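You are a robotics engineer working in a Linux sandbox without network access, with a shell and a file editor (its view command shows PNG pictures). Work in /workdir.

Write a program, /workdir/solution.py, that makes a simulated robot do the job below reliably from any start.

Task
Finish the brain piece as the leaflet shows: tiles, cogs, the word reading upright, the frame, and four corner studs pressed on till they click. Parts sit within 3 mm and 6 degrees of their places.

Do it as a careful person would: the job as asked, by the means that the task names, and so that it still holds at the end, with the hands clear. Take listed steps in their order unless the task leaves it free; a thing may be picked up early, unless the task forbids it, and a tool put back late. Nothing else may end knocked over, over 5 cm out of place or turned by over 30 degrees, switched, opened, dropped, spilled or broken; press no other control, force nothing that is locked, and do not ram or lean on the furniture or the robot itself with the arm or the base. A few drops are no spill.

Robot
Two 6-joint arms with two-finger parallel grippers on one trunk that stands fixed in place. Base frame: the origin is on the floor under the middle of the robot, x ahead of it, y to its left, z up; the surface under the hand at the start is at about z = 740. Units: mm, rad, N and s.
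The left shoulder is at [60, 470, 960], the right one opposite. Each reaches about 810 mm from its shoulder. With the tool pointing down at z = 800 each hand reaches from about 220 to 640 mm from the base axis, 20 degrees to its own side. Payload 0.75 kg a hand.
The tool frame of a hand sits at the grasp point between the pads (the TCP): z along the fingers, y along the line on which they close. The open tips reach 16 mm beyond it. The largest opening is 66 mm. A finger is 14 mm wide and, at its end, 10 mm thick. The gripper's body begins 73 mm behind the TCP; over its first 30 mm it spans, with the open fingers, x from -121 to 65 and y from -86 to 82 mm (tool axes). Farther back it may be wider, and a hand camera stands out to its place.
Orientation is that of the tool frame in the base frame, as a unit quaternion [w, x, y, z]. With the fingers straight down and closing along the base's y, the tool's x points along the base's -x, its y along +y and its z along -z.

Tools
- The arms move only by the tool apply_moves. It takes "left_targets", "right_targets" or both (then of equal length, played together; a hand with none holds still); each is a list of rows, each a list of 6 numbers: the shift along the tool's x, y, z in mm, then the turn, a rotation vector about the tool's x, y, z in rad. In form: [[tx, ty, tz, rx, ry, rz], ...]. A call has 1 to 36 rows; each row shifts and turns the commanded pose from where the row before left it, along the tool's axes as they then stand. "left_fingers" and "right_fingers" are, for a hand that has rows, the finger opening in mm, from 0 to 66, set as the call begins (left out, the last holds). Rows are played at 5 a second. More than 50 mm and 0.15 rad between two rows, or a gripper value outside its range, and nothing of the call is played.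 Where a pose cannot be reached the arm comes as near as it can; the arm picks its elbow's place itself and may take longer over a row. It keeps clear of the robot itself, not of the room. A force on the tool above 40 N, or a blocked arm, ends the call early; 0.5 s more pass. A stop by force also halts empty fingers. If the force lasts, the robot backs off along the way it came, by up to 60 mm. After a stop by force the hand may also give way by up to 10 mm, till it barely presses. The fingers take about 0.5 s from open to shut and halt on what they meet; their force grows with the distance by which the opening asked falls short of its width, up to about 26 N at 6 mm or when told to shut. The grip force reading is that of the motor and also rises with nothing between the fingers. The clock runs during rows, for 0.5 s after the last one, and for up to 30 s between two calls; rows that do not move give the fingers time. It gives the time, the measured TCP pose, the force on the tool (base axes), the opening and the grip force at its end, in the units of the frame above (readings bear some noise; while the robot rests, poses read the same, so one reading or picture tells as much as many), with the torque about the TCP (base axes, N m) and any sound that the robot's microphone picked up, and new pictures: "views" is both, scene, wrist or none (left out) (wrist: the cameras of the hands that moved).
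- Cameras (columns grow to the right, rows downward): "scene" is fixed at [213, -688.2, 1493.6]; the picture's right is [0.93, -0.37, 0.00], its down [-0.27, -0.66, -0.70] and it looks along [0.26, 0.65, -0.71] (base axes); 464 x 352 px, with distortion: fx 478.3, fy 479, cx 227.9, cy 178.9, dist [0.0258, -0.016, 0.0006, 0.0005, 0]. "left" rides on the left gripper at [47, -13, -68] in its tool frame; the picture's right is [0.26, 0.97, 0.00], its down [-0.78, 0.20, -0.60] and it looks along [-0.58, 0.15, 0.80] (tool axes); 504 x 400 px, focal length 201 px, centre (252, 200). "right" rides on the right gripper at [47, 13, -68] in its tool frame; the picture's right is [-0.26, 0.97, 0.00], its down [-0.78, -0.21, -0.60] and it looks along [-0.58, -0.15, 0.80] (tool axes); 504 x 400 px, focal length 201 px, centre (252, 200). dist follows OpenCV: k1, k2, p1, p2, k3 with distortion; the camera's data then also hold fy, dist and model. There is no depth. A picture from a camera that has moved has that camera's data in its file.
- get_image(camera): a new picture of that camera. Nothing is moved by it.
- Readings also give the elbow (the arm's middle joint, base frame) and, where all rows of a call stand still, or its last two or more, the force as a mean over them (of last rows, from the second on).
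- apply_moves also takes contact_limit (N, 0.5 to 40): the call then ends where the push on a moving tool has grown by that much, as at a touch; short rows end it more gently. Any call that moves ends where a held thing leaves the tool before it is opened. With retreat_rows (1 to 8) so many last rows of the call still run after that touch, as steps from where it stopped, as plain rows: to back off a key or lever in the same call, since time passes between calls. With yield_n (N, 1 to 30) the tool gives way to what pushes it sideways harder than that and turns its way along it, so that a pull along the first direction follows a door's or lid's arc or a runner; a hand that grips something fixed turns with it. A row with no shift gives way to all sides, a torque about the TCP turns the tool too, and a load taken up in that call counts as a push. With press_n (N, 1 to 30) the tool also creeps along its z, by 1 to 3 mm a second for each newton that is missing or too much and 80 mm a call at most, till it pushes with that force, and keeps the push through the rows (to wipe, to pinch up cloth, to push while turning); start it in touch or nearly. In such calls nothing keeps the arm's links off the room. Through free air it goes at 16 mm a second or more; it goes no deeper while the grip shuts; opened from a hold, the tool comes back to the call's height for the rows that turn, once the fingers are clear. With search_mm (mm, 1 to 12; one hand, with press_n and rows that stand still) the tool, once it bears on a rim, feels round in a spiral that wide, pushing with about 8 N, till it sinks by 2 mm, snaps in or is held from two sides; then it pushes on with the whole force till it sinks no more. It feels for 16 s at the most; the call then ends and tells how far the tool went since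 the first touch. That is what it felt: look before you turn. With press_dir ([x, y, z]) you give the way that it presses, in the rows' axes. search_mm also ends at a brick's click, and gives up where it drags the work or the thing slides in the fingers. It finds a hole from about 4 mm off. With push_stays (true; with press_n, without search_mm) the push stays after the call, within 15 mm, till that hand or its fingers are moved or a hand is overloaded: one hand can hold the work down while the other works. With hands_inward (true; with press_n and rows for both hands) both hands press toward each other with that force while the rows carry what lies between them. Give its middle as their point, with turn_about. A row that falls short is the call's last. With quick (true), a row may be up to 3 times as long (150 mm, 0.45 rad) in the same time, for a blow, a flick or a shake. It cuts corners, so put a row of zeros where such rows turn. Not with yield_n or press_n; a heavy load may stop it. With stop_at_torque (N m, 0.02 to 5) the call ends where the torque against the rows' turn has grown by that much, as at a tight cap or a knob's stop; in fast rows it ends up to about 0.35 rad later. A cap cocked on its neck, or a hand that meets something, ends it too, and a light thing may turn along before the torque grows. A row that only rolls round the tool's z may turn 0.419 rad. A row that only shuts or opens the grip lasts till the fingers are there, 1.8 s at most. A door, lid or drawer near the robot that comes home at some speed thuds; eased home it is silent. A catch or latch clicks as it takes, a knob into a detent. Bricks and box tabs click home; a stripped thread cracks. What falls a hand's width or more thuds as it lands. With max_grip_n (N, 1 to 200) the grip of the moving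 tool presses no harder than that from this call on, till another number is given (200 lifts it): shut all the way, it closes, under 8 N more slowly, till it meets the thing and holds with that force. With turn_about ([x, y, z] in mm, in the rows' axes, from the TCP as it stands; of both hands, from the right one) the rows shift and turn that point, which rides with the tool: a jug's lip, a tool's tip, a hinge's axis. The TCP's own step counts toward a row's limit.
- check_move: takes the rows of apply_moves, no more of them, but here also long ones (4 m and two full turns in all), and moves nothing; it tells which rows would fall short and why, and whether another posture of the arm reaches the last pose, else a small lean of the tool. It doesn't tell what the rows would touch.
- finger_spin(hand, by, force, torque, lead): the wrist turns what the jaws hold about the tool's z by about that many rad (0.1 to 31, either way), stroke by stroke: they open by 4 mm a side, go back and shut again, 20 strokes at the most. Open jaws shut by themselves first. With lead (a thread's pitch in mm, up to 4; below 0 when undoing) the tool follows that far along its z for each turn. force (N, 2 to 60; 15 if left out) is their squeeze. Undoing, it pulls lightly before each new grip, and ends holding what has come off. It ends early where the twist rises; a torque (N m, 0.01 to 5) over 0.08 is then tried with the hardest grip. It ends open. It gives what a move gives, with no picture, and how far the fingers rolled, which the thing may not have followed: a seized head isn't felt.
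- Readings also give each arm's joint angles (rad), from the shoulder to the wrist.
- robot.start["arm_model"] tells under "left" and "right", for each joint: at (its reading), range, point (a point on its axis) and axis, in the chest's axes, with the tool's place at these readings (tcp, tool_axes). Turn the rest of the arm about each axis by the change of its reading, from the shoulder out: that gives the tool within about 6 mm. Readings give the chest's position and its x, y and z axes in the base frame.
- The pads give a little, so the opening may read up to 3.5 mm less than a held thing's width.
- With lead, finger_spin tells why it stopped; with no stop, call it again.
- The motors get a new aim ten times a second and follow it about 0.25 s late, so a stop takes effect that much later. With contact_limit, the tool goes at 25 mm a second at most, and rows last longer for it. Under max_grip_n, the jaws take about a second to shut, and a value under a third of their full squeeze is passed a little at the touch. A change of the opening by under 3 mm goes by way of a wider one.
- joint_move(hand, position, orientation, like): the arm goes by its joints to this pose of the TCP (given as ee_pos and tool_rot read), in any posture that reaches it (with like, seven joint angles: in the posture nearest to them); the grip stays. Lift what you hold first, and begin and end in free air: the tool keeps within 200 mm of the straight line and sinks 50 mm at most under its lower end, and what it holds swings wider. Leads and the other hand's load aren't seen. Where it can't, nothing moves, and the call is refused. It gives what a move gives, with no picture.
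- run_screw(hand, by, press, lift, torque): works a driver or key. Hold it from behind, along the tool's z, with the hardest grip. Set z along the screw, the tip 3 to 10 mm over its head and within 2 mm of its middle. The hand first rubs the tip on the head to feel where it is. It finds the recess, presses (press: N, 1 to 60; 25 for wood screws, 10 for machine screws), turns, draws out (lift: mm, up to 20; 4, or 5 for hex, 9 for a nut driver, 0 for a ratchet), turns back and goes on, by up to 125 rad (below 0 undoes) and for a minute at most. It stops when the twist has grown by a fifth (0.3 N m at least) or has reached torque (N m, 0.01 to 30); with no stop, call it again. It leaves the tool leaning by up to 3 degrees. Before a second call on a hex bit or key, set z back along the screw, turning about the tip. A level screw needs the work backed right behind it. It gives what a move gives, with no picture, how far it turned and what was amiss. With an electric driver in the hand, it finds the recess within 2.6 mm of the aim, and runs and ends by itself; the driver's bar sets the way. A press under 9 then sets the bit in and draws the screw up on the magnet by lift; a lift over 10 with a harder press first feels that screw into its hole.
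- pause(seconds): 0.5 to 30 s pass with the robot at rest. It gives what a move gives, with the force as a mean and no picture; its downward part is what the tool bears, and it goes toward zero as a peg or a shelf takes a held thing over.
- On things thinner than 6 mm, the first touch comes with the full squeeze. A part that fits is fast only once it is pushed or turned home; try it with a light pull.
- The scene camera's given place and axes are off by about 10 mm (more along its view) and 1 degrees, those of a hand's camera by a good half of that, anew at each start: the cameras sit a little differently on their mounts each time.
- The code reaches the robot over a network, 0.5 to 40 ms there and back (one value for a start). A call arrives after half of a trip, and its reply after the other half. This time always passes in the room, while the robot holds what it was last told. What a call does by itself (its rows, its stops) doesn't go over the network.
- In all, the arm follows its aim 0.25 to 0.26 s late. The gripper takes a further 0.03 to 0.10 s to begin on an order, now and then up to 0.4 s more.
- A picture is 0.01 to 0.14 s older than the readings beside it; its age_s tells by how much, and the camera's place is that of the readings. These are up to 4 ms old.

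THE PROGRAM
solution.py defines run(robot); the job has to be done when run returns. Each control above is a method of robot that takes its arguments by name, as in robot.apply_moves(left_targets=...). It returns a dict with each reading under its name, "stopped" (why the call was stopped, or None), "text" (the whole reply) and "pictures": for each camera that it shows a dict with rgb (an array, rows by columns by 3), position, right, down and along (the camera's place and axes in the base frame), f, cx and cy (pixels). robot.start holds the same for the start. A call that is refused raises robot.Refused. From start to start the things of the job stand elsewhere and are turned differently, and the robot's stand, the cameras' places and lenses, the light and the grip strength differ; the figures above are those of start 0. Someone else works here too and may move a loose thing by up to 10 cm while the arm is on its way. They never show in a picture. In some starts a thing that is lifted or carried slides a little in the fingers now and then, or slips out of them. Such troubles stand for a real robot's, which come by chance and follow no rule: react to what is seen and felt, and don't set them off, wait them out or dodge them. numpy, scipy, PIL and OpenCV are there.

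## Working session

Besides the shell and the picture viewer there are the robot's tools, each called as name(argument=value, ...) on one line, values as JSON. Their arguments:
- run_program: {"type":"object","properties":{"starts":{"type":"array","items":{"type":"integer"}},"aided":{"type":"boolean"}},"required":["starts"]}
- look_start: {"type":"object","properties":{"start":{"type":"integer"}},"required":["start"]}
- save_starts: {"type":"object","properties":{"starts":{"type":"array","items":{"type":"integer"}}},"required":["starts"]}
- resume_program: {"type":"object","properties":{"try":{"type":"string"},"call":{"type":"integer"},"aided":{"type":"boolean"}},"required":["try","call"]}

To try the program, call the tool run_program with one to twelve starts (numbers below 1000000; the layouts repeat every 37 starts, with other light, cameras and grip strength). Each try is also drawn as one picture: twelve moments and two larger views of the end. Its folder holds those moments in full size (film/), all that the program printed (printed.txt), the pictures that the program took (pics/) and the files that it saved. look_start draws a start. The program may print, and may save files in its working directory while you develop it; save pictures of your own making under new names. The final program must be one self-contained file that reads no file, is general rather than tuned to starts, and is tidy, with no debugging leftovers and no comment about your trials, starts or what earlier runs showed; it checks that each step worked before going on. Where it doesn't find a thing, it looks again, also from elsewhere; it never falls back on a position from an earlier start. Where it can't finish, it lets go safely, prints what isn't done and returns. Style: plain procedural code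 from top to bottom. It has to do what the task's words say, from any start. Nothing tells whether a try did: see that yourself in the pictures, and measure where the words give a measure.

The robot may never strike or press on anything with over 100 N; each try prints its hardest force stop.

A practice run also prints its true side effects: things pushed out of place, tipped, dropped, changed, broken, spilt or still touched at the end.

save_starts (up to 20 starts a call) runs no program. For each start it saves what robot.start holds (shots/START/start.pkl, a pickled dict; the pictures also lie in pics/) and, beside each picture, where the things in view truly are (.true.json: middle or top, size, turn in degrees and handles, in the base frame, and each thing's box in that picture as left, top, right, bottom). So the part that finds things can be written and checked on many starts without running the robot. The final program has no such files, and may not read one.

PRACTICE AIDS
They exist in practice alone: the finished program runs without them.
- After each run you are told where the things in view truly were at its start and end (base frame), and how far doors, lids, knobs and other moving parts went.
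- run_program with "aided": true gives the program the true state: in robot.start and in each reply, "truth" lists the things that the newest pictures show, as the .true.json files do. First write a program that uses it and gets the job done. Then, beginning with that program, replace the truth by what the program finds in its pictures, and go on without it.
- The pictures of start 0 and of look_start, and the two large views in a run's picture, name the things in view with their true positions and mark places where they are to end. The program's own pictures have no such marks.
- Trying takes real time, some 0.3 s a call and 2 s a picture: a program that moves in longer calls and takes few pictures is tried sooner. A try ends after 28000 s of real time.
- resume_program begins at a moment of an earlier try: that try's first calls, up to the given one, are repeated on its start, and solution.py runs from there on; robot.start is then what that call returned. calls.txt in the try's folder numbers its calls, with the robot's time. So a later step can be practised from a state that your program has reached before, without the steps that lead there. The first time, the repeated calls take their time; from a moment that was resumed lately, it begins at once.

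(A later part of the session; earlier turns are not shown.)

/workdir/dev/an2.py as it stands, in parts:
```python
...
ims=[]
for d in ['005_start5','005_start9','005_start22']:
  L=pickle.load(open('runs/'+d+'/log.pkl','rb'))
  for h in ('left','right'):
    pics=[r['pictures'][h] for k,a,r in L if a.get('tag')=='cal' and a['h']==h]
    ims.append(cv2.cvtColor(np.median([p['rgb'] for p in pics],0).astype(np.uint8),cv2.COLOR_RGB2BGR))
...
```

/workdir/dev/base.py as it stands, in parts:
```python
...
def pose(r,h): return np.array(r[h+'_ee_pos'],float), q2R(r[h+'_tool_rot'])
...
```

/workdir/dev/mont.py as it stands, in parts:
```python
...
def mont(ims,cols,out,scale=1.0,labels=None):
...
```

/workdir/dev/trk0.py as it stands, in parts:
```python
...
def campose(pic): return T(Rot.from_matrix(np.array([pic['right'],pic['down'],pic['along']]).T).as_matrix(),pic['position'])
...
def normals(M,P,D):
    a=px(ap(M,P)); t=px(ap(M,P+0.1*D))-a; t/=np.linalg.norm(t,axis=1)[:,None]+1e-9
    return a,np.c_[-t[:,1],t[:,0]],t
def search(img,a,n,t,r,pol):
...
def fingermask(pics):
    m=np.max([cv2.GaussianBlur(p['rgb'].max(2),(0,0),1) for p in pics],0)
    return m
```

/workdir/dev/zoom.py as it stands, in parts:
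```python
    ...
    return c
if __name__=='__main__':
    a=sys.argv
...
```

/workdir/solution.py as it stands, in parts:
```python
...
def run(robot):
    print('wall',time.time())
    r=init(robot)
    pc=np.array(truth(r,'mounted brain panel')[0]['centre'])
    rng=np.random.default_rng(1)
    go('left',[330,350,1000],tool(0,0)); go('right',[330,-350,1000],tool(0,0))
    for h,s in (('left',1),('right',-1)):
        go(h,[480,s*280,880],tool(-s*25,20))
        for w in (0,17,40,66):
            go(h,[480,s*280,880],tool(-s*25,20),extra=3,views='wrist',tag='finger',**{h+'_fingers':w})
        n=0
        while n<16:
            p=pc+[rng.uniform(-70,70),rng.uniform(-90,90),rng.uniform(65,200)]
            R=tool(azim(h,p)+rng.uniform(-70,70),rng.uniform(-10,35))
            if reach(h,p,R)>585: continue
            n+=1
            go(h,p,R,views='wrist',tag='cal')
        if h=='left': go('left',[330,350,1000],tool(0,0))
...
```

View /workdir/dev/a.png

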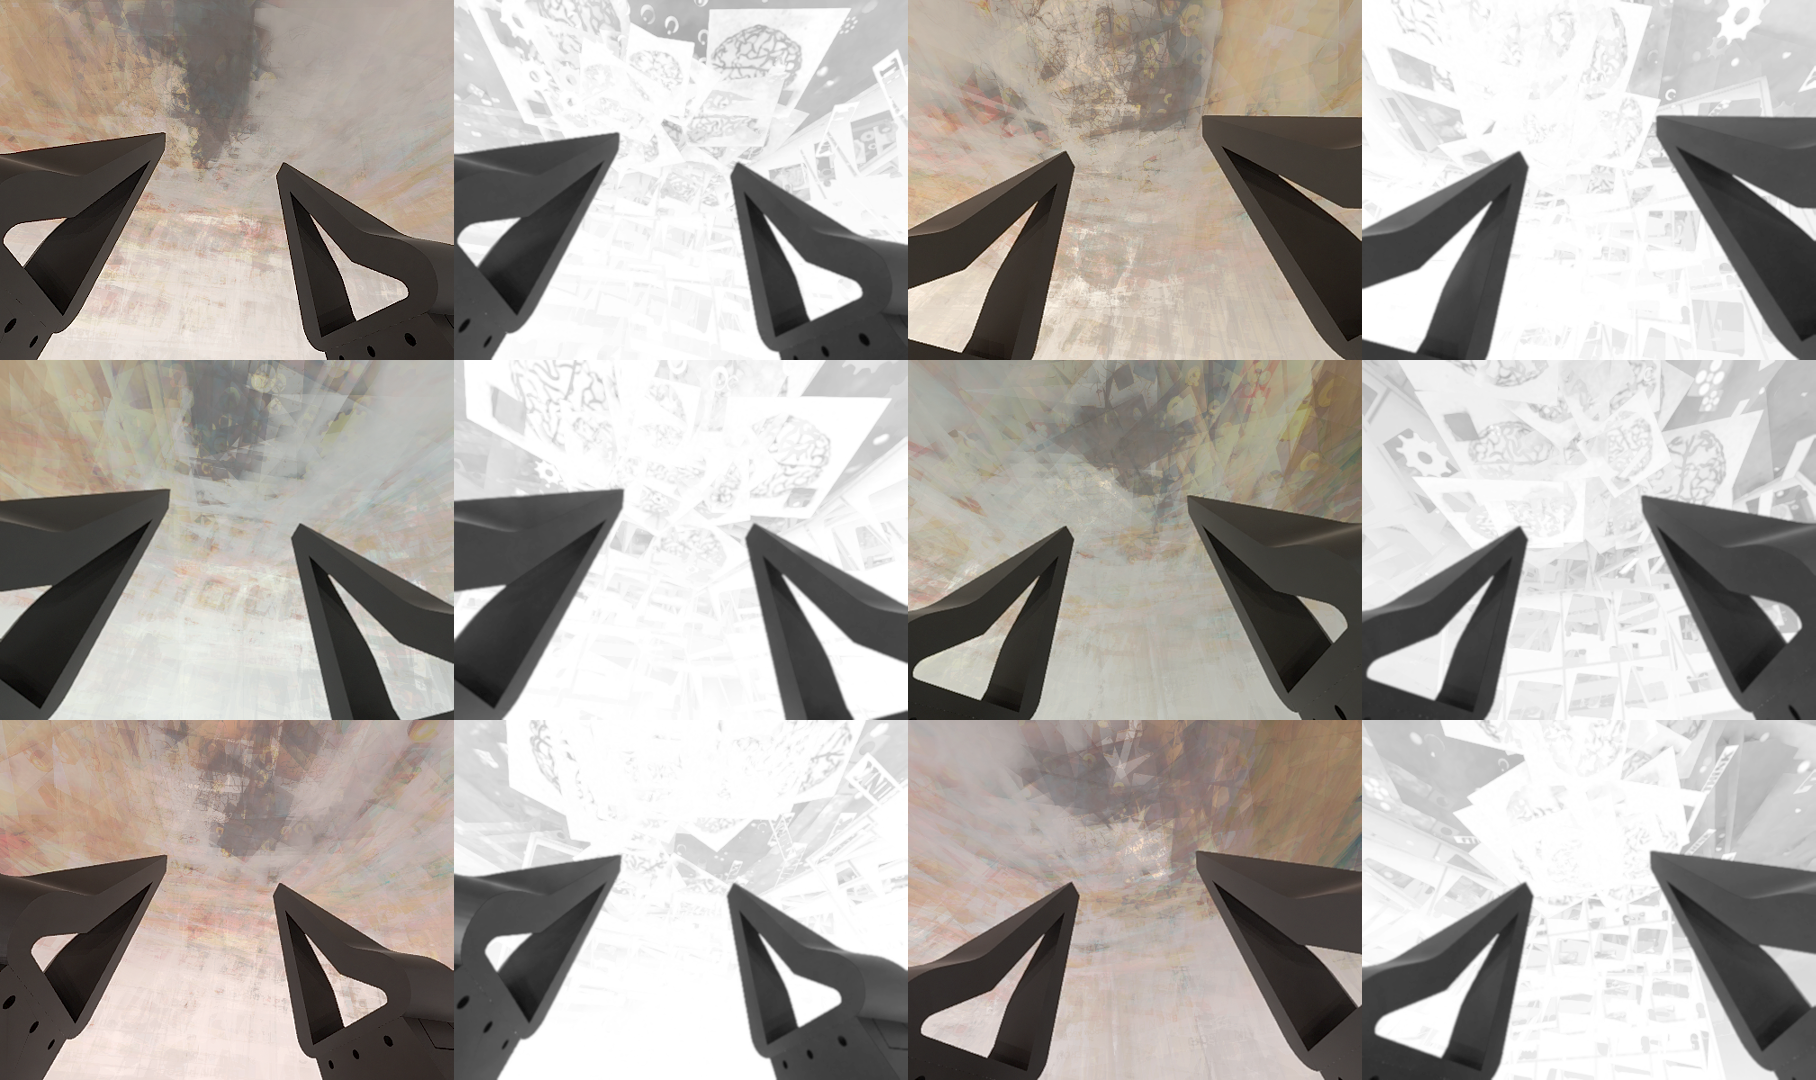

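```bash
cd /workdir && cat > dev/panelfit.py <<'E'
import pickle,sys,numpy as np,cv2
sys.path.insert(0,'dev'); from trk0 import *; from mont import mont
from scipy.optimize import least_squares
np.set_printoptions(suppress=True,linewidth=200,precision=2)
G0=dict(pu0=-41.2,pu1=64,pv0=-39.7,pv1=69,pz=0.0,au=40.6,av=-22.4,aw=8.9,bu=37.4,bv=46,bw=8.9,th=10.,post=88.,pr=4.5,ph=26.,c1u=-48.5,c1v=-46.4,c2u=-56.4,c2v=-3.,cr=7.,cz=2.,su0=-9.3,su1=52.,sv0=-66.2,sv1=-49.3,ar=2.8)
def circ(u,v,z,r,n=16):
    a=np.arange(n)*2*np.pi/n; return np.c_[u+r*np.cos(a),v+r*np.sin(a),np.full(n,z)],np.c_[-np.sin(a),np.cos(a),0*a]
def rectn(u0,u1,v0,v1,z,n):
    c=np.array([[u0,v0,z],[u1,v0,z],[u1,v1,z],[u0,v1,z]],float); s=(np.arange(n)+1)/(n+1)
    P=np.vstack([c[i]+s[:,None]*(c[(i+1)%4]-c[i]) for i in range(4)]); D=np.repeat([[1,0,0],[0,1,0],[-1,0,0],[0,-1,0.]],n,0)
    return P,D
def model(G,C):
    E=[]
    # D counter-clockwise seen from above; image normal points outward
    E.append((*rectn(G['pu0'],G['pu1'],G['pv0'],G['pv1'],G['pz'],24),-1,'paper'))
    for k in 'ab': E.append((*rectn(G[k+'u']-G[k+'w'],G[k+'u']+G[k+'w'],G[k+'v']-G[k+'w'],G[k+'v']+G[k+'w'],G['pz'],5),1,'pocket'))
    P,D=rectn(-100,100,-100,100,0,24); out=np.c_[D[:,1],-D[:,0],0*D[:,0]]
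    P[((C-P)*out).sum(1)>0,2]=-G['th']; E.append((P,D,1,'outer'))
    E.append((*rectn(G['su0'],G['su1'],G['sv0'],G['sv1'],0,8),1,'slot'))
    for su in(-1,1):
        for sv in(-1,1):
            c=np.array([su*G['post'],sv*G['post']]); d=C[:2]-c; L=np.linalg.norm(d); a0=np.arctan2(d[1],d[0]); da=np.arccos(min(1,G['pr']/L))
            for sg in(-1,1):
                a=a0+sg*da; z=np.linspace(4,G['ph']-3,6)
                E.append((np.c_[np.tile(c+G['pr']*np.array([np.cos(a),np.sin(a)]),(6,1)),z],np.tile([0,0,sg*1.],(6,1)),0,'postside'))
            E.append((*circ(*c,G['ph'],G['pr'],10),0,'posttop'))
    for k in('c1','c2'):
        P,D=circ(G[k+'u'],G[k+'v'],G['cz'],G['cr']); E.append((P,D,-1,'collar'))
    return np.vstack([e[0] for e in E]),np.vstack([e[1] for e in E]),np.concatenate([np.full(len(e[0]),e[2]) for e in E]),np.concatenate([[e[3]]*len(e[0]) for e in E])
def ok(M,P,a,free):
    v=(ap(M,P)[:,2]>10)&(a[:,0]>4)&(a[:,0]<499)&(a[:,1]>4)&(a[:,1]<395)
    v[v]=free[a[v,1].astype(int),a[v,0].astype(int)]>0; return v
def track(img,free,M,G,coarse=True):
    if coarse:
        g=cv2.GaussianBlur(img.mean(2),(0,0),2.5); gx=cv2.Sobel(g,cv2.CV_32F,1,0)/8*free; gy=cv2.Sobel(g,cv2.CV_32F,0,1)/8*free
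        P,D,pol,nm=model(G,inv(M)[:3,3]); k=np.isin(nm,['paper','pocket','outer']); best=(-1e9,)
        for sc in (-12,-6,0,6,12):
         for rz in np.radians([-3,0,3]):
          for rx in np.radians(np.arange(-7,7.1,1)):
            for ry in np.radians(np.arange(-7,7.1,1)):
                Mi=ex(np.array([0,0,sc,rx,ry,rz]))@M; a,n,t=normals(Mi,P[k][::2],D[k][::2]); v=ok(Mi,P[k][::2],a,free); i=a[v].round().astype(int)
                s=np.clip((gx[i[:,1],i[:,0]]*n[v,0]+gy[i[:,1],i[:,0]]*n[v,1])*pol[k][::2][v],-3,12).sum()
                if s>best[0]: best=(s,Mi)
        M=best[1]
    for r in (8,6,4,3,2,2):
        P,D,pol,nm=model(G,inv(M)[:3,3]); a,n,t=normals(M,P,D); v=ok(M,P,a,free)
        if r>3: v&=np.isin(nm,['paper','pocket','outer'])
        d,c=search(img,a,n,t,r,pol); v&=c>5; tgt=a+d[:,None]*n; w=np.sqrt(np.minimum(c[v],30)/30)
        f=lambda x:w*((px(ap(ex(x)@M,P[v]))-tgt[v])*n[v]).sum(1)
        s=least_squares(f,np.zeros(6),loss='cauchy',f_scale=r/6,x_scale=[1,1,1,.01,.01,.01]); M=ex(s.x)@M
    return M,(v,tgt,n,w),s.fun
def draw(rgb,M,G,s=1):
    im=cv2.resize(cv2.cvtColor(rgb,cv2.COLOR_RGB2BGR),None,fx=s,fy=s); P,D,pol,nm=model(G,inv(M)[:3,3])
    for a in px(ap(M,P)): cv2.circle(im,tuple(int(x) for x in (a+.5)*s),1,(0,255,0),-1)
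    return im
if __name__=='__main__':
  OUT=[];ims=[]
  for d in ['005_start5','005_start9','005_start22']:
    L=pickle.load(open('runs/'+d+'/log.pkl','rb')); th=[t for t in L[0][2]['truth'] if 'panel' in t['name']][0]
    W=T(Rot.from_euler('z',th['yaw'],degrees=True).as_matrix(),th['centre'][:2]+[756])
    for h in ('left','right'):
        pics=[r['pictures'][h] for k,a,r in L if a.get('tag')=='cal' and a['h']==h]
        free=cv2.erode((fingermask(pics)>95).astype(np.uint8),np.ones((9,9),np.uint8)); last=None
        for i,(k,a,r) in enumerate(L):
            if a.get('tag') in('cal','step') and a['h']==h and h in r['pictures']:
                pic=r['pictures'][h]; Cp=campose(pic); img=pic['rgb'].astype(np.float32)
                M0=inv(Cp)@W
                if a['tag']=='step' and last is not None: M,obs,res=track(img,free,last@M0,G0,False)
                else: M,obs,res=track(img,free,M0,G0)
                if a['tag']=='step': last=M@inv(M0)
                E=W@inv(M)
                OUT.append(dict(run=d,h=h,i=i,tag=a['tag'],M=M,obs=obs,Cp=Cp,W=W,img=pic['rgb'],free=free,r={k:v for k,v in r.items() if k!='pictures'},a=a))
                if a['tag']=='cal':
                    print(d,h,i,obs[0].sum(),'%.2f'%np.median(abs(res)),E[:3,3]-Cp[:3,3],np.degrees(Rot.from_matrix(E[:3,:3]@Cp[:3,:3].T).as_rotvec()))
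  pickle.dump(OUT,open('dev/tracked.pkl','wb'))
E
time python3 dev/panelfit.py
```

```text
005_start5 left 8 312 0.50 [ 8.86 18.66  6.28] [-1.55  3.34  1.24]
005_start5 left 9 306 0.40 [-4.31  9.44  3.93] [-1.28  1.2   1.  ]
005_start5 left 10 301 0.30 [-4.25  9.94  4.03] [-0.84  1.77  1.42]
005_start5 left 11 313 0.39 [ 0.05 11.75  4.14] [-1.55  1.48  1.67]
005_start5 left 12 237 0.43 [-1.47 11.9   6.47] [-1.45  2.12  1.1 ]
005_start5 left 13 216 0.54 [-4.71  8.65  0.35] [-1.23  0.41  1.31]
005_start5 left 14 282 0.65 [-2.6  11.69  3.71] [-1.63  1.61  1.57]
005_start5 left 15 253 0.26 [-1.17 10.34  7.18] [-0.8   1.32  1.48]
005_start5 left 16 322 0.47 [13.4  15.8   5.41] [-1.08  3.83  1.1 ]
005_start5 left 17 259 0.40 [ 5.69 15.55  7.03] [-1.44  2.86  1.26]
005_start5 left 18 267 0.34 [ 3.6  14.67  7.06] [-1.05  2.62  1.07]
005_start5 left 19 300 0.49 [10.48 16.34  6.66] [-1.26  3.48  0.75]
005_start5 left 20 268 0.32 [ 9.95 16.45  7.64] [-1.17  3.03  0.9 ]
005_start5 left 21 272 0.38 [-3.48  7.89  5.32] [-1.24  1.09  1.27]
005_start5 left 22 172 0.37 [12.59 21.52 -4.72] [-4.2   3.84 -0.83]
005_start5 left 23 247 0.24 [-1.94 13.37  3.94] [-0.72  1.56  1.85]
005_start5 right 30 270 0.37 [ 2.48  3.37 -7.67] [ 1.35 -1.85  0.06]
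005_start5 right 31 354 0.37 [ 5.05  6.27 -5.74] [-0.16 -2.32 -0.53]
005_start5 right 32 220 0.31 [5.01 4.92 0.08] [ 0.78 -1.93  0.61]
005_start5 right 33 146 0.30 [ 2.12 11.11 -7.78] [-0.01 -3.41 -0.77]
005_start5 right 34 204 0.27 [ 2.84 10.48 -2.47] [ 0.3  -2.31  0.17]
005_start5 right 35 293 0.50 [-0.96  9.31 -3.06] [ 0.24 -1.38  0.07]
005_start5 right 36 322 0.23 [ 0.69  9.6  -6.18] [ 0.27 -2.7  -0.33]
005_start5 right 37 100 0.13 [ 1.3  11.76 -3.78] [ 0.51 -2.39  0.06]
005_start5 right 38 188 0.25 [ 0.56 17.25 -1.99] [-1.1  -1.17 -0.37]
005_start5 right 39 230 0.34 [ 3.36 12.64  1.39] [-1.1  -0.5  -0.22]
005_start5 right 40 58 0.09 [18.39 10.43 -9.76] [-2.69  0.06 -0.79]
005_start5 right 41 272 0.27 [ 2.37  9.22 -6.11] [-0.05 -3.09 -0.44]
005_start5 right 42 335 0.46 [ 2.51 11.61 -2.75] [-0.27 -0.6  -0.28]
005_start5 right 43 282 0.35 [ 1.63  5.74 -3.99] [ 0.96 -1.87  0.5 ]
005_start5 right 44 194 0.31 [ 3.29  5.01 -5.01] [-0.5  -2.83  0.39]
005_start5 right 45 98 0.08 [ 4.07  3.29 -2.42] [ 1.01 -2.48  0.91]
005_start9 left 8 129 0.34 [15.91  7.32 -1.38] [-0.86  3.16  1.31]
005_start9 left 9 206 0.65 [10.13  3.17 -1.5 ] [ 0.69  5.98 -0.84]
005_start9 left 10 310 0.58 [7.42 2.64 1.35] [0.83 5.49 0.64]
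005_start9 left 11 219 0.32 [9.81 4.53 3.06] [1.77 5.13 0.35]
005_start9 left 12 286 0.38 [ 7.67  6.4  -1.  ] [-0.75  1.66  2.25]
005_start9 left 13 203 0.18 [ 8.76 -0.13  2.03] [-0.11  2.06  2.63]
005_start9 left 14 329 0.30 [5.56 1.94 3.36] [1.23 3.66 1.94]
005_start9 left 15 272 0.22 [ 8.86  5.5  -0.23] [-0.88  1.5   2.17]
005_start9 left 16 284 0.25 [ 1.18  1.05 -0.13] [1.55 2.61 2.55]
005_start9 left 17 152 0.34 [23.1   9.01  5.4 ] [-1.26  6.63  1.03]
005_start9 left 18 332 0.21 [6.94 3.07 1.75] [-0.07  2.69  2.13]
005_start9 left 19 280 0.33 [9.65 2.74 3.41] [1.18 4.72 1.99]
005_start9 left 20 220 0.29 [8.46 7.03 0.25] [-1.12  2.19  2.03]
005_start9 left 21 274 0.37 [3.49 2.64 3.96] [2.58 3.86 1.76]
005_start9 left 22 220 0.35 [7.39 1.01 0.52] [0.21 2.58 2.29]
005_start9 left 23 161 0.36 [17.75 13.29 -1.24] [-0.62  6.3  -1.79]
005_start9 right 30 334 0.51 [ 1.58 -5.19  1.14] [ 3.7   1.87 -1.22]
005_start9 right 31 215 0.33 [-2.63 -3.19  2.14] [ 4.56  0.85 -1.34]
005_start9 right 32 276 0.35 [-3.8  -3.16  1.9 ] [ 3.85  0.58 -2.12]
005_start9 right 33 147 0.25 [-0.03 -8.79 -1.2 ] [ 4.5   1.25 -2.18]
005_start9 right 34 297 0.35 [-11.1   -0.23  -2.44] [ 4.43 -0.15 -1.46]
005_start9 right 35 248 0.43 [-7.53 -5.35 -1.04] [ 4.41 -0.12 -2.5 ]
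005_start9 right 36 305 0.56 [-3.71 -0.84 -0.55] [ 4.39  1.27 -1.11]
005_start9 right 37 215 0.33 [-8.44  4.01 -2.46] [ 4.56 -1.42 -1.38]
005_start9 right 38 374 0.41 [-10.03  -1.1   -1.23] [ 4.27  0.19 -1.51]
005_start9 right 39 284 0.30 [-5.63 -5.47  1.58] [ 4.08  1.25 -1.87]
005_start9 right 40 259 0.35 [-3.46 -8.94  0.14] [ 3.74  0.5  -2.89]
005_start9 right 41 336 0.24 [-6.44 13.61  3.8 ] [ 2.35 -0.25 -0.77]
005_start9 right 42 288 0.33 [-8.72 10.43  0.43] [ 2.49  0.35 -1.  ]
005_start9 right 43 218 0.23 [-9.16  9.99  0.72] [ 2.87  0.32 -0.74]
005_start9 right 44 219 0.41 [ 5.52 -9.09 -6.24] [ 5.23  1.23 -1.51]
005_start9 right 45 199 0.31 [-3.09 -1.86  0.7 ] [ 4.91  0.54 -0.57]
005_start22 left 8 237 0.38 [-11.     0.71  12.05] [-2.42  0.8  -2.66]
005_start22 left 9 304 0.23 [-4.56  7.47 12.28] [-3.39  1.42 -2.8 ]
005_start22 left 10 209 0.33 [-6.56  1.14 16.04] [-1.95  2.34 -2.79]
005_start22 left 11 164 0.29 [-15.48  -9.77   5.06] [ 1.4   2.92 -1.81]
005_start22 left 12 189 0.37 [ 9.07 13.62  2.51] [-3.84 -0.94 -1.48]
005_start22 left 13 222 0.45 [-11.75  -2.31  11.66] [-0.12  1.64 -2.51]
005_start22 left 14 310 0.20 [ 2.56 14.09  6.31] [-2.82 -1.19 -1.69]
005_start22 left 15 174 0.30 [9.77 6.27 9.93] [-2.31 -0.02 -2.3 ]
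005_start22 left 16 244 0.23 [-7.18  1.54 14.16] [-2.37  1.44 -2.59]
005_start22 left 17 336 0.42 [-12.93  -1.2   13.39] [-1.    1.71 -2.8 ]
005_start22 left 18 191 0.40 [-16.93   1.45   6.86] [ 0.05  0.22 -1.86]
005_start22 left 19 242 0.61 [-15.33  -4.52   5.27] [ 1.66  1.49 -1.21]
005_start22 left 20 316 0.38 [-6.19  7.81 10.82] [-1.96  0.06 -2.5 ]
005_start22 left 21 302 0.27 [-19.74   2.47   9.58] [ 0.11  1.38 -2.2 ]
005_start22 left 22 100 0.16 [-4.19 -3.08  0.81] [-1.05 -2.73 -1.15]
005_start22 left 23 316 0.61 [-3.43  8.65  8.92] [-2.72  0.31 -2.27]
005_start22 right 30 248 0.42 [  0.02 -13.85   2.82] [ 3.66  1.86 -0.7 ]
005_start22 right 31 180 0.31 [  7.14 -16.21  -0.75] [ 4.77  2.39 -0.04]
005_start22 right 32 293 0.51 [ -1.46 -12.64  -1.75] [ 4.41  0.86 -2.07]
005_start22 right 33 281 0.63 [ -0.25 -16.87  -1.62] [ 5.28  1.7  -0.93]
005_start22 right 34 209 0.48 [-4.54 -4.09  4.51] [ 1.9   0.86 -1.5 ]
005_start22 right 35 173 0.40 [  8.46 -21.83  -4.32] [6.25 2.67 0.23]
005_start22 right 36 296 0.51 [-3.84 -5.95  6.64] [ 2.57  1.73 -0.46]
005_start22 right 37 155 0.26 [-4.63 -7.41 -5.04] [ 2.96 -0.38 -0.5 ]
005_start22 right 38 189 0.38 [ -5.47 -11.61  -4.32] [ 2.81  0.37 -0.04]
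005_start22 right 39 295 0.37 [  7.24 -12.87  -1.13] [ 3.69  3.52 -0.92]
005_start22 right 40 214 0.31 [  7.52 -21.13   2.37] [5.12 2.6  0.24]
005_start22 right 41 255 0.27 [  0.18 -10.28   2.17] [ 3.05  1.21 -1.32]
005_start22 right 42 155 0.47 [ -0.83 -17.93  -3.6 ] [ 6.56  1.01 -2.22]
005_start22 right 43 249 0.67 [ -0.35 -11.62   3.34] [ 4.09  2.31 -0.66]
005_start22 right 44 243 0.49 [ -1.16 -12.03  -0.9 ] [ 4.28  1.09 -1.79]
005_start22 right 45 259 0.37 [  4.15 -15.66  -0.43] [4.74 2.49 0.07]
real	3m21.319s
user	3m20.568s
sys	0m0.562s
```

```bash
cd /workdir && cat > dev/ba.py <<'E'
import pickle,sys,numpy as np,cv2
sys.path.insert(0,'dev'); from panelfit import *
O=pickle.load(open('dev/tracked.pkl','rb'))
V=[o for o in O if o['tag']=='cal' and o['obs'][0].sum()>200]
G=dict(G0); keys=[k for k in G if k not in('ar',)]
for it in range(5):
    H=np.zeros((len(keys),)*2); b=np.zeros(len(keys)); allr={}
    for o in V:
        img=o['img'].astype(np.float32); M=o['M']; C=inv(M)[:3,3]
        P,D,pol,nm=model(G,C); a,n,t=normals(M,P,D); v=ok(M,P,a,o['free']); d,c=search(img,a,n,t,3 if it<2 else 2,pol); v&=c>6
        tgt=a+d[:,None]*n; r=d[v]; w=np.minimum(c[v],30)/30/(1+(r/(1.0 if it<2 else .5))**2)
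        f=lambda M,P:((px(ap(M,P[v]))-a[v])*n[v]).sum(1)
        J=np.array([f(ex(e*1e-4)@M,P)/1e-4 for e in np.eye(6)]).T
        K=np.array([f(M,model({**G,k:G[k]+1e-3},C)[0])/1e-3 for k in keys]).T
        A=J.T@(w[:,None]*J); B=J.T@(w[:,None]*K); Ai=np.linalg.inv(A)
        H+=K.T@(w[:,None]*K)-B.T@Ai@B; b+=K.T@(w*r)-B.T@Ai@(J.T@(w*r)); o['s']=(Ai,B,J.T@(w*r))
        for k in set(nm): allr.setdefault(k,[]).extend(r[nm[v]==k])
    x=np.linalg.solve(H+0.1*np.eye(len(keys)),b)
    for k,dx in zip(keys,x): G[k]+=dx
    for o in V:
        Ai,B,g=o['s']; o['M']=ex(Ai@(g-B@x))@o['M']
        o['M']=track(o['img'].astype(np.float32),o['free'],o['M'],G,False)[0]
    print({k:round(float(v),2) for k,v in G.items()}); print({str(k):(round(float(np.median(v)),2),round(float(np.median(np.abs(v))),2)) for k,v in allr.items()})
pickle.dump(G,open('dev/G.pkl','wb'))
for o in O: o['M'],o['obs'],o['res']=track(o['img'].astype(np.float32),o['free'],o['M'],G,False)
pickle.dump(O,open('dev/tracked2.pkl','wb'))
mont([draw(o['img'],o['M'],G,2)[:500] for o in V[3::16]][:4],2,'dev/a.png')
E
time python3 dev/ba.py
```

```text
{'pu0': -40.14, 'pu1': 63.11, 'pv0': -40.1, 'pv1': 66.51, 'pz': 2.92, 'au': 40.48, 'av': -22.89, 'aw': 9.27, 'bu': 37.27, 'bv': 43.9, 'bw': 9.15, 'th': 6.73, 'post': 87.56, 'pr': 3.92, 'ph': 26.01, 'c1u': -47.73, 'c1v': -46.46, 'c2u': -55.69, 'c2v': -3.21, 'cr': 6.9, 'cz': 4.03, 'su0': -9.09, 'su1': 52.54, 'sv0': -66.45, 'sv1': -48.82, 'ar': 2.8}
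{'outer': (0.04, 0.21), 'posttop': (-0.62, 0.98), 'postside': (-0.62, 0.99), 'paper': (-0.03, 0.25), 'slot': (0.28, 0.82), 'pocket': (0.58, 0.65), 'collar': (-0.02, 0.32)}
{'pu0': -39.54, 'pu1': 62.83, 'pv0': -40.6, 'pv1': 65.09, 'pz': 4.24, 'au': 40.41, 'av': -23.62, 'aw': 9.3, 'bu': 37.28, 'bv': 42.55, 'bw': 9.19, 'th': 7.89, 'post': 87.8, 'pr': 3.82, 'ph': 25.38, 'c1u': -47.17, 'c1v': -46.85, 'c2u': -55.14, 'c2v': -3.83, 'cr': 6.87, 'cz': 4.98, 'su0': -8.92, 'su1': 52.72, 'sv0': -66.73, 'sv1': -49.03, 'ar': 2.8}
{'outer': (0.01, 0.14), 'posttop': (-0.19, 0.5), 'postside': (-0.06, 0.49), 'paper': (-0.03, 0.17), 'slot': (0.05, 0.19), 'pocket': (0.07, 0.28), 'collar': (0.01, 0.17)}
{'pu0': -39.37, 'pu1': 62.84, 'pv0': -40.72, 'pv1': 64.84, 'pz': 4.45, 'au': 40.43, 'av': -23.83, 'aw': 9.34, 'bu': 37.33, 'bv': 42.3, 'bw': 9.19, 'th': 8.37, 'post': 87.91, 'pr': 3.86, 'ph': 25.19, 'c1u': -47.0, 'c1v': -46.95, 'c2u': -54.97, 'c2v': -3.98, 'cr': 6.85, 'cz': 5.1, 'su0': -8.83, 'su1': 52.78, 'sv0': -66.81, 'sv1': -49.11, 'ar': 2.8}
{'outer': (-0.01, 0.08), 'posttop': (-0.04, 0.21), 'postside': (0.05, 0.22), 'paper': (-0.0, 0.1), 'slot': (-0.0, 0.09), 'pocket': (0.02, 0.21), 'collar': (0.0, 0.13)}
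{'pu0': -39.32, 'pu1': 62.85, 'pv0': -40.75, 'pv1': 64.78, 'pz': 4.51, 'au': 40.43, 'av': -23.94, 'aw': 9.38, 'bu': 37.33, 'bv': 42.22, 'bw': 9.2, 'th': 8.43, 'post': 87.94, 'pr': 3.88, 'ph': 25.14, 'c1u': -46.96, 'c1v': -46.97, 'c2u': -54.93, 'c2v': -4.02, 'cr': 6.85, 'cz': 5.14, 'su0': -8.8, 'su1': 52.79, 'sv0': -66.82, 'sv1': -49.13, 'ar': 2.8}
{'outer': (-0.01, 0.07), 'posttop': (-0.05, 0.18), 'postside': (0.03, 0.18), 'paper': (0.01, 0.09), 'slot': (0.0, 0.09), 'pocket': (0.03, 0.22), 'collar': (0.01, 0.11)}
{'pu0': -39.32, 'pu1': 62.85, 'pv0': -40.76, 'pv1': 64.77, 'pz': 4.53, 'au': 40.42, 'av': -24.02, 'aw': 9.43, 'bu': 37.33, 'bv': 42.17, 'bw': 9.21, 'th': 8.43, 'post': 87.96, 'pr': 3.88, 'ph': 25.12, 'c1u': -46.95, 'c1v': -46.98, 'c2u': -54.93, 'c2v': -4.03, 'cr': 6.85, 'cz': 5.15, 'su0': -8.8, 'su1': 52.8, 'sv0': -66.83, 'sv1': -49.13, 'ar': 2.8}
{'outer': (-0.01, 0.07), 'posttop': (-0.06, 0.18), 'postside': (0.03, 0.17), 'paper': (0.01, 0.09), 'slot': (-0.0, 0.09), 'pocket': (0.02, 0.23), 'collar': (0.02, 0.11)}
real	1m49.968s
user	1m49.413s
sys	0m0.640s
```

View /workdir/dev/a.png

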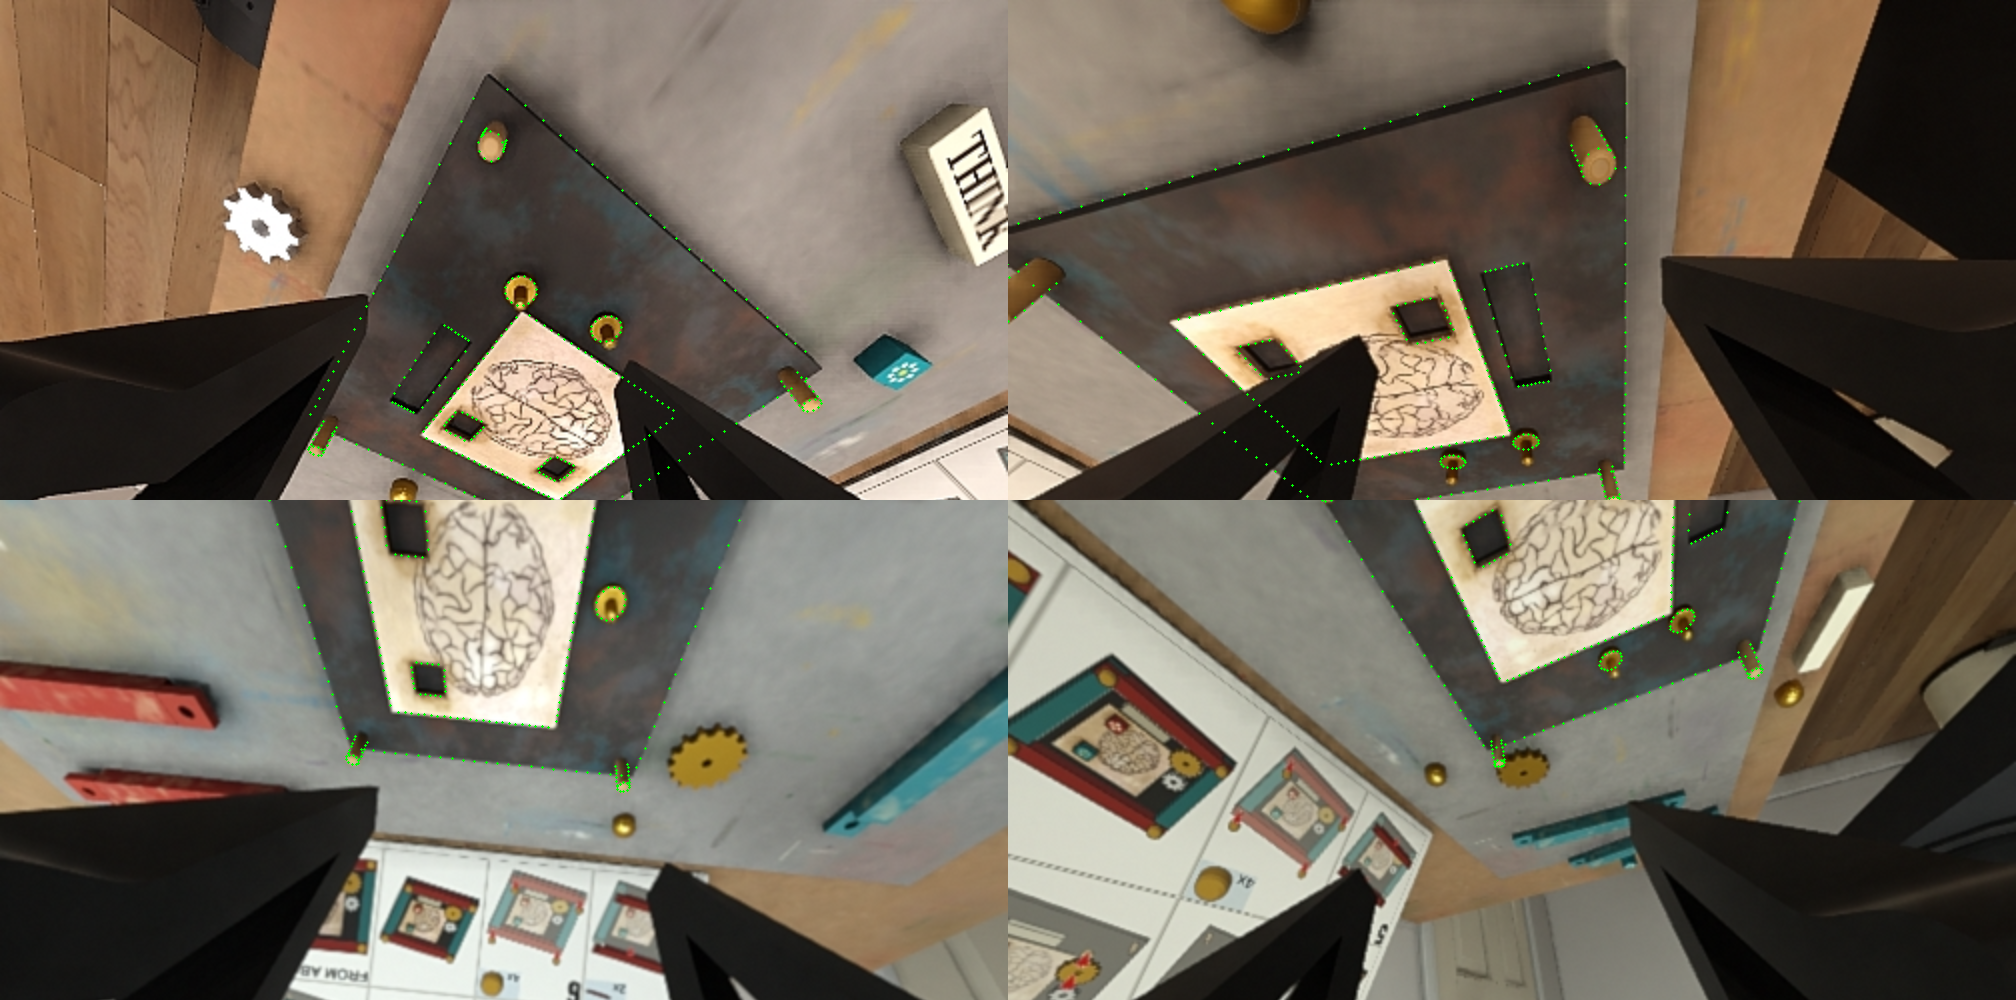

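```bash
cd /workdir && cat > dev/an3.py <<'E'
import pickle,sys,numpy as np,cv2
sys.path.insert(0,'dev'); from trk0 import *; from kin import *; from base import pose
from scipy.optimize import least_squares
np.set_printoptions(suppress=True,linewidth=200,precision=2)
O=pickle.load(open('dev/tracked2.pkl','rb'))
def mount(h):
    s=1 if h=='left' else -1
    o=[o for o in O if o['h']==h]; Ms=[lg(inv(T(*pose(x['r'],h)[::-1]))@x['Cp']) for x in o]
    return np.mean(Ms,0),np.std(Ms,0)
MT={}
for h in('left','right'):
    m,s=mount(h); MT[h]=ex(m); print(h,m[:3],np.round(m[3:],5),s[:3],s[3:]*1000); print(np.round(MT[h],4).tolist())
def tau(q):
    # horizontal levers
    a=np.sin(q[1]+0.197); b=np.cos(q[1]+q[2]); B=Ry(q[1]+q[2]); C=B@Rx(q[3])@Ry(q[4]); z=C[:,0]; g=np.array([0,0,-1.])
    m=np.cross(z,g); ax4=B[:,0]; ax5=(B@Rx(q[3]))[:,1]
    return np.array([0,(2.2*a+1.5*b+0.5*m[1])/3,(1.5*b+0.5*m[1])/1.5,m@ax4,m@ax5,0])
if __name__=='__main__':
 for run in sorted(set(o['run'] for o in O)):
  for h in('left','right'):
    V=[o for o in O if o['run']==run and o['h']==h and o['tag']=='cal' and o['obs'][0].sum()>150 and np.median(abs(o['res']))<0.16]
    for o in V:
        Tt=o['Cp']@inv(MT[h]); o['q']=ik(h,Tt[:3,3],Tt[:3,:3]); o['dq']=ik(h,o['a']['p'],o['a']['R'])-o['q']
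    for name,idx in [('off+mount',list(range(12))),('+world',list(range(18))),('+flex',list(range(24))),('+back',list(range(30)))]:
        def f(xx,full=False):
            x=np.zeros(30); x[idx]=xx; out=[]
            for o in V:
                q=o['q']+x[:6]+x[18:24]*tau(o['q'])+x[24:30]*np.tanh((o['dq']-[0,-.015,.004,0,-.003,0])/np.array([3,15,8,5,5,5])*1000)
                p,R=fk(h,q); Tc=T(R,p)@MT[h]@ex(x[6:12]); e=lg(inv(Tc@inv(MT[h]))@o['W']@ex(x[12:18])@inv(o['M'])@inv(MT[h])); out.append(e*[1,1,1,200,200,200])
            if full: return np.array(out)
            return np.r_[np.ravel(out),(x/np.r_[[.05]*6,[8]*3,[.02]*3,[3]*3,[.01]*3,[.05]*6,[.02]*6])[idx]*0.5]
        s=least_squares(f,np.zeros(len(idx)),loss='soft_l1',f_scale=1.0); r=f(s.x,True); x=np.zeros(30); x[idx]=s.x
        print(run,h,len(V),name,'rms mm',np.sqrt((r[:,:3]**2).mean(0)),'deg',np.degrees(np.sqrt((r[:,3:]**2).mean(0))/200))
    print('   off',np.degrees(x[:6]),'mount',x[6:9],np.degrees(x[9:12]),'world',x[12:15],np.degrees(x[15:18]),'\n   flex',np.degrees(x[18:24]),'back',np.degrees(x[24:]))
E
python3 dev/an3.py
```

```text
left [ 47.55 -12.62 -67.82] [-0.54 -0.42  1.26] [0.52 0.52 0.24] [0.89 1.63 1.04]
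[[0.2553, -0.7756, -0.5773, 47.5483], [0.9669, 0.2045, 0.1527, -12.6239], [-0.0004, -0.5972, 0.8021, -67.8158], [0.0, 0.0, 0.0, 1.0]]
right [ 47.43  12.57 -68.37] [-0.45 -0.58  1.76] [0.45 0.39 0.19] [1.42 1.41 0.98]
[[-0.2565, -0.7753, -0.5772, 47.4278], [0.9665, -0.2054, -0.1536, 12.573], [0.0005, -0.5973, 0.802, -68.3694], [0.0, 0.0, 0.0, 1.0]]
005_start22 left 15 off+mount rms mm [0.79 0.72 0.74] deg [0.07 0.1  0.15]
005_start22 left 15 +world rms mm [0.25 0.18 0.18] deg [0.05 0.08 0.06]
005_start22 left 15 +flex rms mm [0.23 0.16 0.2 ] deg [0.05 0.06 0.06]
005_start22 left 15 +back rms mm [0.16 0.15 0.21] deg [0.06 0.05 0.05]
   off [ 0.34 -0.11 -0.43 -2.74 -0.84  3.57] mount [  2.86  -0.5  -10.88] [-0.17 -0.15  0.44] world [-3.11  4.04 -0.67] [-0.19  0.26 -0.05] 
   flex [ 0.   -0.02  0.07  0.22  0.21  0.  ] back [-0.01  0.   -0.03 -0.04 -0.04 -0.07]
005_start22 right 16 off+mount rms mm [0.59 0.36 0.32] deg [0.1  0.08 0.09]
005_start22 right 16 +world rms mm [0.43 0.28 0.17] deg [0.08 0.07 0.07]
005_start22 right 16 +flex rms mm [0.39 0.28 0.18] deg [0.08 0.07 0.07]
005_start22 right 16 +back rms mm [0.36 0.22 0.11] deg [0.07 0.06 0.05]
   off [-0.81 -0.2  -0.29  2.53 -0.34 -0.73] mount [-0.06 -0.77 -2.42] [-0.55  0.08 -0.08] world [-1.69 -0.87  0.29] [0.27 0.35 0.39] 
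   flex [-0.   -0.02  0.24 -0.08  0.04  0.  ] back [-0.03 -0.02 -0.07 -0.06 -0.08 -0.09]
005_start5 left 16 off+mount rms mm [0.37 0.39 0.41] deg [0.11 0.12 0.15]
005_start5 left 16 +world rms mm [0.33 0.27 0.36] deg [0.08 0.11 0.12]
005_start5 left 16 +flex rms mm [0.33 0.27 0.38] deg [0.08 0.08 0.12]
005_start5 left 16 +back rms mm [0.21 0.17 0.33] deg [0.07 0.07 0.08]
   off [ 0.88 -0.46  0.69 -1.85  0.59 -0.35] mount [ 1.49 -1.36 -6.19] [-0.29  0.01 -0.09] world [ 0.03 -1.05  0.  ] [0.17 0.04 0.33] 
   flex [ 0.   -0.11 -0.09  0.19  0.32 -0.  ] back [-0.05 -0.02 -0.04 -0.1  -0.05 -0.17]
005_start5 right 12 off+mount rms mm [0.41 0.51 0.45] deg [0.09 0.11 0.11]
005_start5 right 12 +world rms mm [0.28 0.34 0.28] deg [0.05 0.1  0.1 ]
005_start5 right 12 +flex rms mm [0.27 0.35 0.29] deg [0.05 0.08 0.11]
005_start5 right 12 +back rms mm [0.25 0.29 0.2 ] deg [0.06 0.06 0.07]
   off [ 0.78 -0.45  0.92 -1.57 -1.62  1.14] mount [-0.56  2.46  8.06] [-0.49  0.34  0.5 ] world [-1.6   1.91 -0.83] [-0.21  0.37  0.07] 
   flex [ 0.    0.24 -0.5   0.44  0.11 -0.  ] back [-0.04 -0.05 -0.1  -0.08 -0.11 -0.12]
005_start9 left 13 off+mount rms mm [0.66 0.67 0.74] deg [0.1  0.08 0.17]
005_start9 left 13 +world rms mm [0.38 0.36 0.26] deg [0.07 0.06 0.08]
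005_start9 left 13 +flex rms mm [0.33 0.36 0.21] deg [0.07 0.06 0.07]
005_start9 left 13 +back rms mm [0.29 0.25 0.21] deg [0.07 0.07 0.04]
   off [ 0.45  0.31 -1.08 -0.11  2.39 -1.8 ] mount [-2.77  0.87  3.3 ] [ 0.84 -0.49 -0.67] world [-2.15 -2.96  1.27] [0.39 0.01 0.28] 
   flex [-0.   -0.42  0.71 -0.02  0.06  0.  ] back [-0.   -0.   -0.06 -0.1  -0.06 -0.14]
005_start9 right 16 off+mount rms mm [0.99 0.74 0.76] deg [0.08 0.07 0.16]
005_start9 right 16 +world rms mm [0.29 0.29 0.31] deg [0.04 0.07 0.08]
005_start9 right 16 +flex rms mm [0.27 0.26 0.32] deg [0.04 0.06 0.08]
005_start9 right 16 +back rms mm [0.2  0.21 0.31] deg [0.04 0.06 0.07]
   off [-0.46  0.03 -0.03  2.78 -2.46  0.11] mount [ 3.81 -2.99 -3.47] [-0.58  0.13  0.04] world [-4.13  4.96 -1.32] [-0.17 -0.02  0.32] 
   flex [ 0.    0.04  0.05  0.27  0.02 -0.  ] back [-0.02 -0.   -0.05 -0.02 -0.06 -0.08]
```

```bash
cd /workdir && cat > dev/fing.py <<'E'
import pickle,sys,numpy as np,cv2
sys.path.insert(0,'dev'); from trk0 import *; from kin import *; from base import pose; from mont import mont
from scipy.optimize import least_squares
np.set_printoptions(suppress=True,linewidth=200,precision=2)
MT={'left':T(np.array([[0.2553,-0.7756,-0.5773],[0.9669,0.2045,0.1527],[-0.0004,-0.5972,0.8021]]),[47.5,-12.6,-68]),'right':T(np.array([[-0.2565,-0.7753,-0.5772],[0.9665,-0.2054,-0.1536],[0.0005,-0.5973,0.802]]),[47.5,12.6,-68])}
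for h in MT: MT[h]=ex(lg(MT[h]))
HE={('005_start22','left'):[2.86,-.5,-10.88,-.17,-.15,.44],('005_start22','right'):[-.06,-.77,-2.42,-.55,.08,-.08],('005_start5','left'):[1.49,-1.36,-6.19,-.29,.01,-.09],('005_start5','right'):[-.56,2.46,8.06,-.49,.34,.5],('005_start9','left'):[-2.77,.87,3.3,.84,-.49,-.67],('005_start9','right'):[3.81,-2.99,-3.47,-.58,.13,.04]}
V=[];K=list(HE)
for run in ['005_start5','005_start9','005_start22']:
    L=pickle.load(open('runs/'+run+'/log.pkl','rb'))
    for h in MT:
        ms=np.array([lg(inv(T(*pose(r,h)[::-1]))@campose(r['pictures'][h])) for k,a,r in L if h in r['pictures']]); print(run,h,ms.mean(0)[:3],np.round(ms.mean(0)[3:]*1000,1),ms.std(0)[:3])
    for k,a,r in L:
        if a.get('tag')=='finger': V.append((K.index((run,a['h'])),a['h'],a[a['h']+'_fingers'],r['pictures'][a['h']]['rgb']))
X=np.array([np.r_[HE[k][:3],np.radians(HE[k][3:])] for k in K]); X0=X.copy()
# A tip near, B tip far, C far inner edge at z=-40, D outer ridge at z=-15
g=np.array([3,0,16,-3,0,16,-13,0,10,14.])
def pts(g,w):
    A=g[:3];B=g[3:6];C=np.r_[g[6:8],-40];Dd=np.r_[g[8:10],-15];P=[];D=[];pol=[]
    for s in(1,-1):
        m=np.array([1,s,1.]);o=np.array([0,s*w/2,0])
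        for a,b,n in((Dd,A,16),(A,B,3),(B,C,16)):
            t=(np.arange(n)+1)/(n+1); P.append((a+t[:,None]*(b-a))*m+o); D.append(np.tile((b-a)*m/np.linalg.norm(b-a),(n,1))); pol+=[-s]*n
    return np.vstack(P),np.vstack(D),np.array(pol)
for r in (16,12,8,5,3,2,2):
    obs=[]
    for k,h,w,rgb in V:
        if w==0: obs.append(None); continue
        M=inv(MT[h]@ex(X[k])); P,D,pol=pts(g,w); a,n,t=normals(M,P,D); img=np.minimum(rgb,110).astype(np.float32)
        d,c=search(img,a,n,t,r,pol); v=(c>6)&(a[:,0]>3)&(a[:,0]<500)&(a[:,1]<396); obs.append((v,a+d[:,None]*n,n))
    def f(x):
        gg=x[:10];XX=x[10:].reshape(-1,6);out=[]
        for (k,h,w,rgb),o in zip(V,obs):
            if o: out.append(((px(ap(inv(MT[h]@ex(XX[k])),pts(gg,w)[0]))-o[1])*o[2]).sum(1)[o[0]])
        return np.r_[np.concatenate(out),((XX-X0)/[1.5,1.5,.7,.008,.008,.008]).ravel()*1.0]
    s=least_squares(f,np.r_[g,X.ravel()],loss='soft_l1',f_scale=r/4); g=s.x[:10]; X=s.x[10:].reshape(-1,6)
    print(r,g,np.median(abs(s.fun)),len(s.fun))
print(np.c_[(X-X0)[:,:3],np.degrees(X-X0)[:,3:]])
ims=[]
for k,h,w,rgb in V[:8]:
    im=cv2.cvtColor((255*(rgb/255)**.6).astype(np.uint8),cv2.COLOR_RGB2BGR)
    for a in px(ap(inv(MT[h]@ex(X[k])),pts(g,w)[0])): cv2.circle(im,tuple(int(x+.5) for x in a),1,(0,255,0),-1)
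    ims.append(im)
mont(ims,4,'dev/a.png')
E
python3 dev/fing.py
```

```text
005_start5 left [ 47.2  -13.13 -67.71] [-544.6 -418.7 1264.8] [0.35 0.32 0.21]
005_start5 right [ 46.89  12.65 -68.26] [-448.5 -583.3 1758.8] [0.19 0.22 0.17]
005_start9 left [ 48.11 -12.6  -68.02] [-544.1 -420.6 1265.7] [0.22 0.42 0.21]
005_start9 right [ 47.63  12.16 -68.4 ] [-446.8 -584.9 1759.9] [0.24 0.2  0.15]
005_start22 left [ 47.39 -12.01 -67.77] [-544.3 -417.7 1264.4] [0.4  0.23 0.22]
005_start22 right [ 47.76  12.9  -68.48] [-449.2 -582.4 1759.6] [0.21 0.25 0.19]
16 [  8.14  -3.71   0.79  -4.71   2.1   21.48 -18.15   3.68  13.33  16.46] 2.59262707189699 1048
12 [ 17.99  -7.27  -2.1   -1.74   1.49  20.57 -19.44   5.55  13.84  35.01] 1.3106609865320706 964
8 [ 14.7   -5.74   2.46  -3.51   1.84  21.34 -20.25   5.82   8.63  40.23] 1.1011553167689792 917
5 [ 12.94  -4.6    5.04  -2.92   1.51  18.85 -20.76   5.94   9.57  30.6 ] 0.6252594745443533 909
3 [ 12.25  -3.94   7.5   -2.64   1.36  17.54 -21.11   6.07  10.04  27.84] 0.3993158447795804 877
2 [ 11.97  -3.47   8.86  -2.02   1.18  17.75 -21.33   6.14  10.76  25.51] 0.30936304821141475 847
2 [ 10.59  -2.28  11.11  -1.83   1.07  16.8  -21.68   6.26  11.06  23.56] 0.2960302707917969 852
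[[-1.08 -0.09 -0.08  0.03  0.46 -0.77]
 [ 0.05 -0.39  1.44  0.36  0.11  0.32]
 [ 0.1   0.12 -0.68 -0.42  0.01 -0.29]
 [ 0.42  2.65 -3.36 -0.03  0.05 -0.08]
 [ 0.1   0.24  0.01  0.12 -0.11 -0.36]
 [-0.59 -0.91  1.36  0.1   0.3   0.04]]
```

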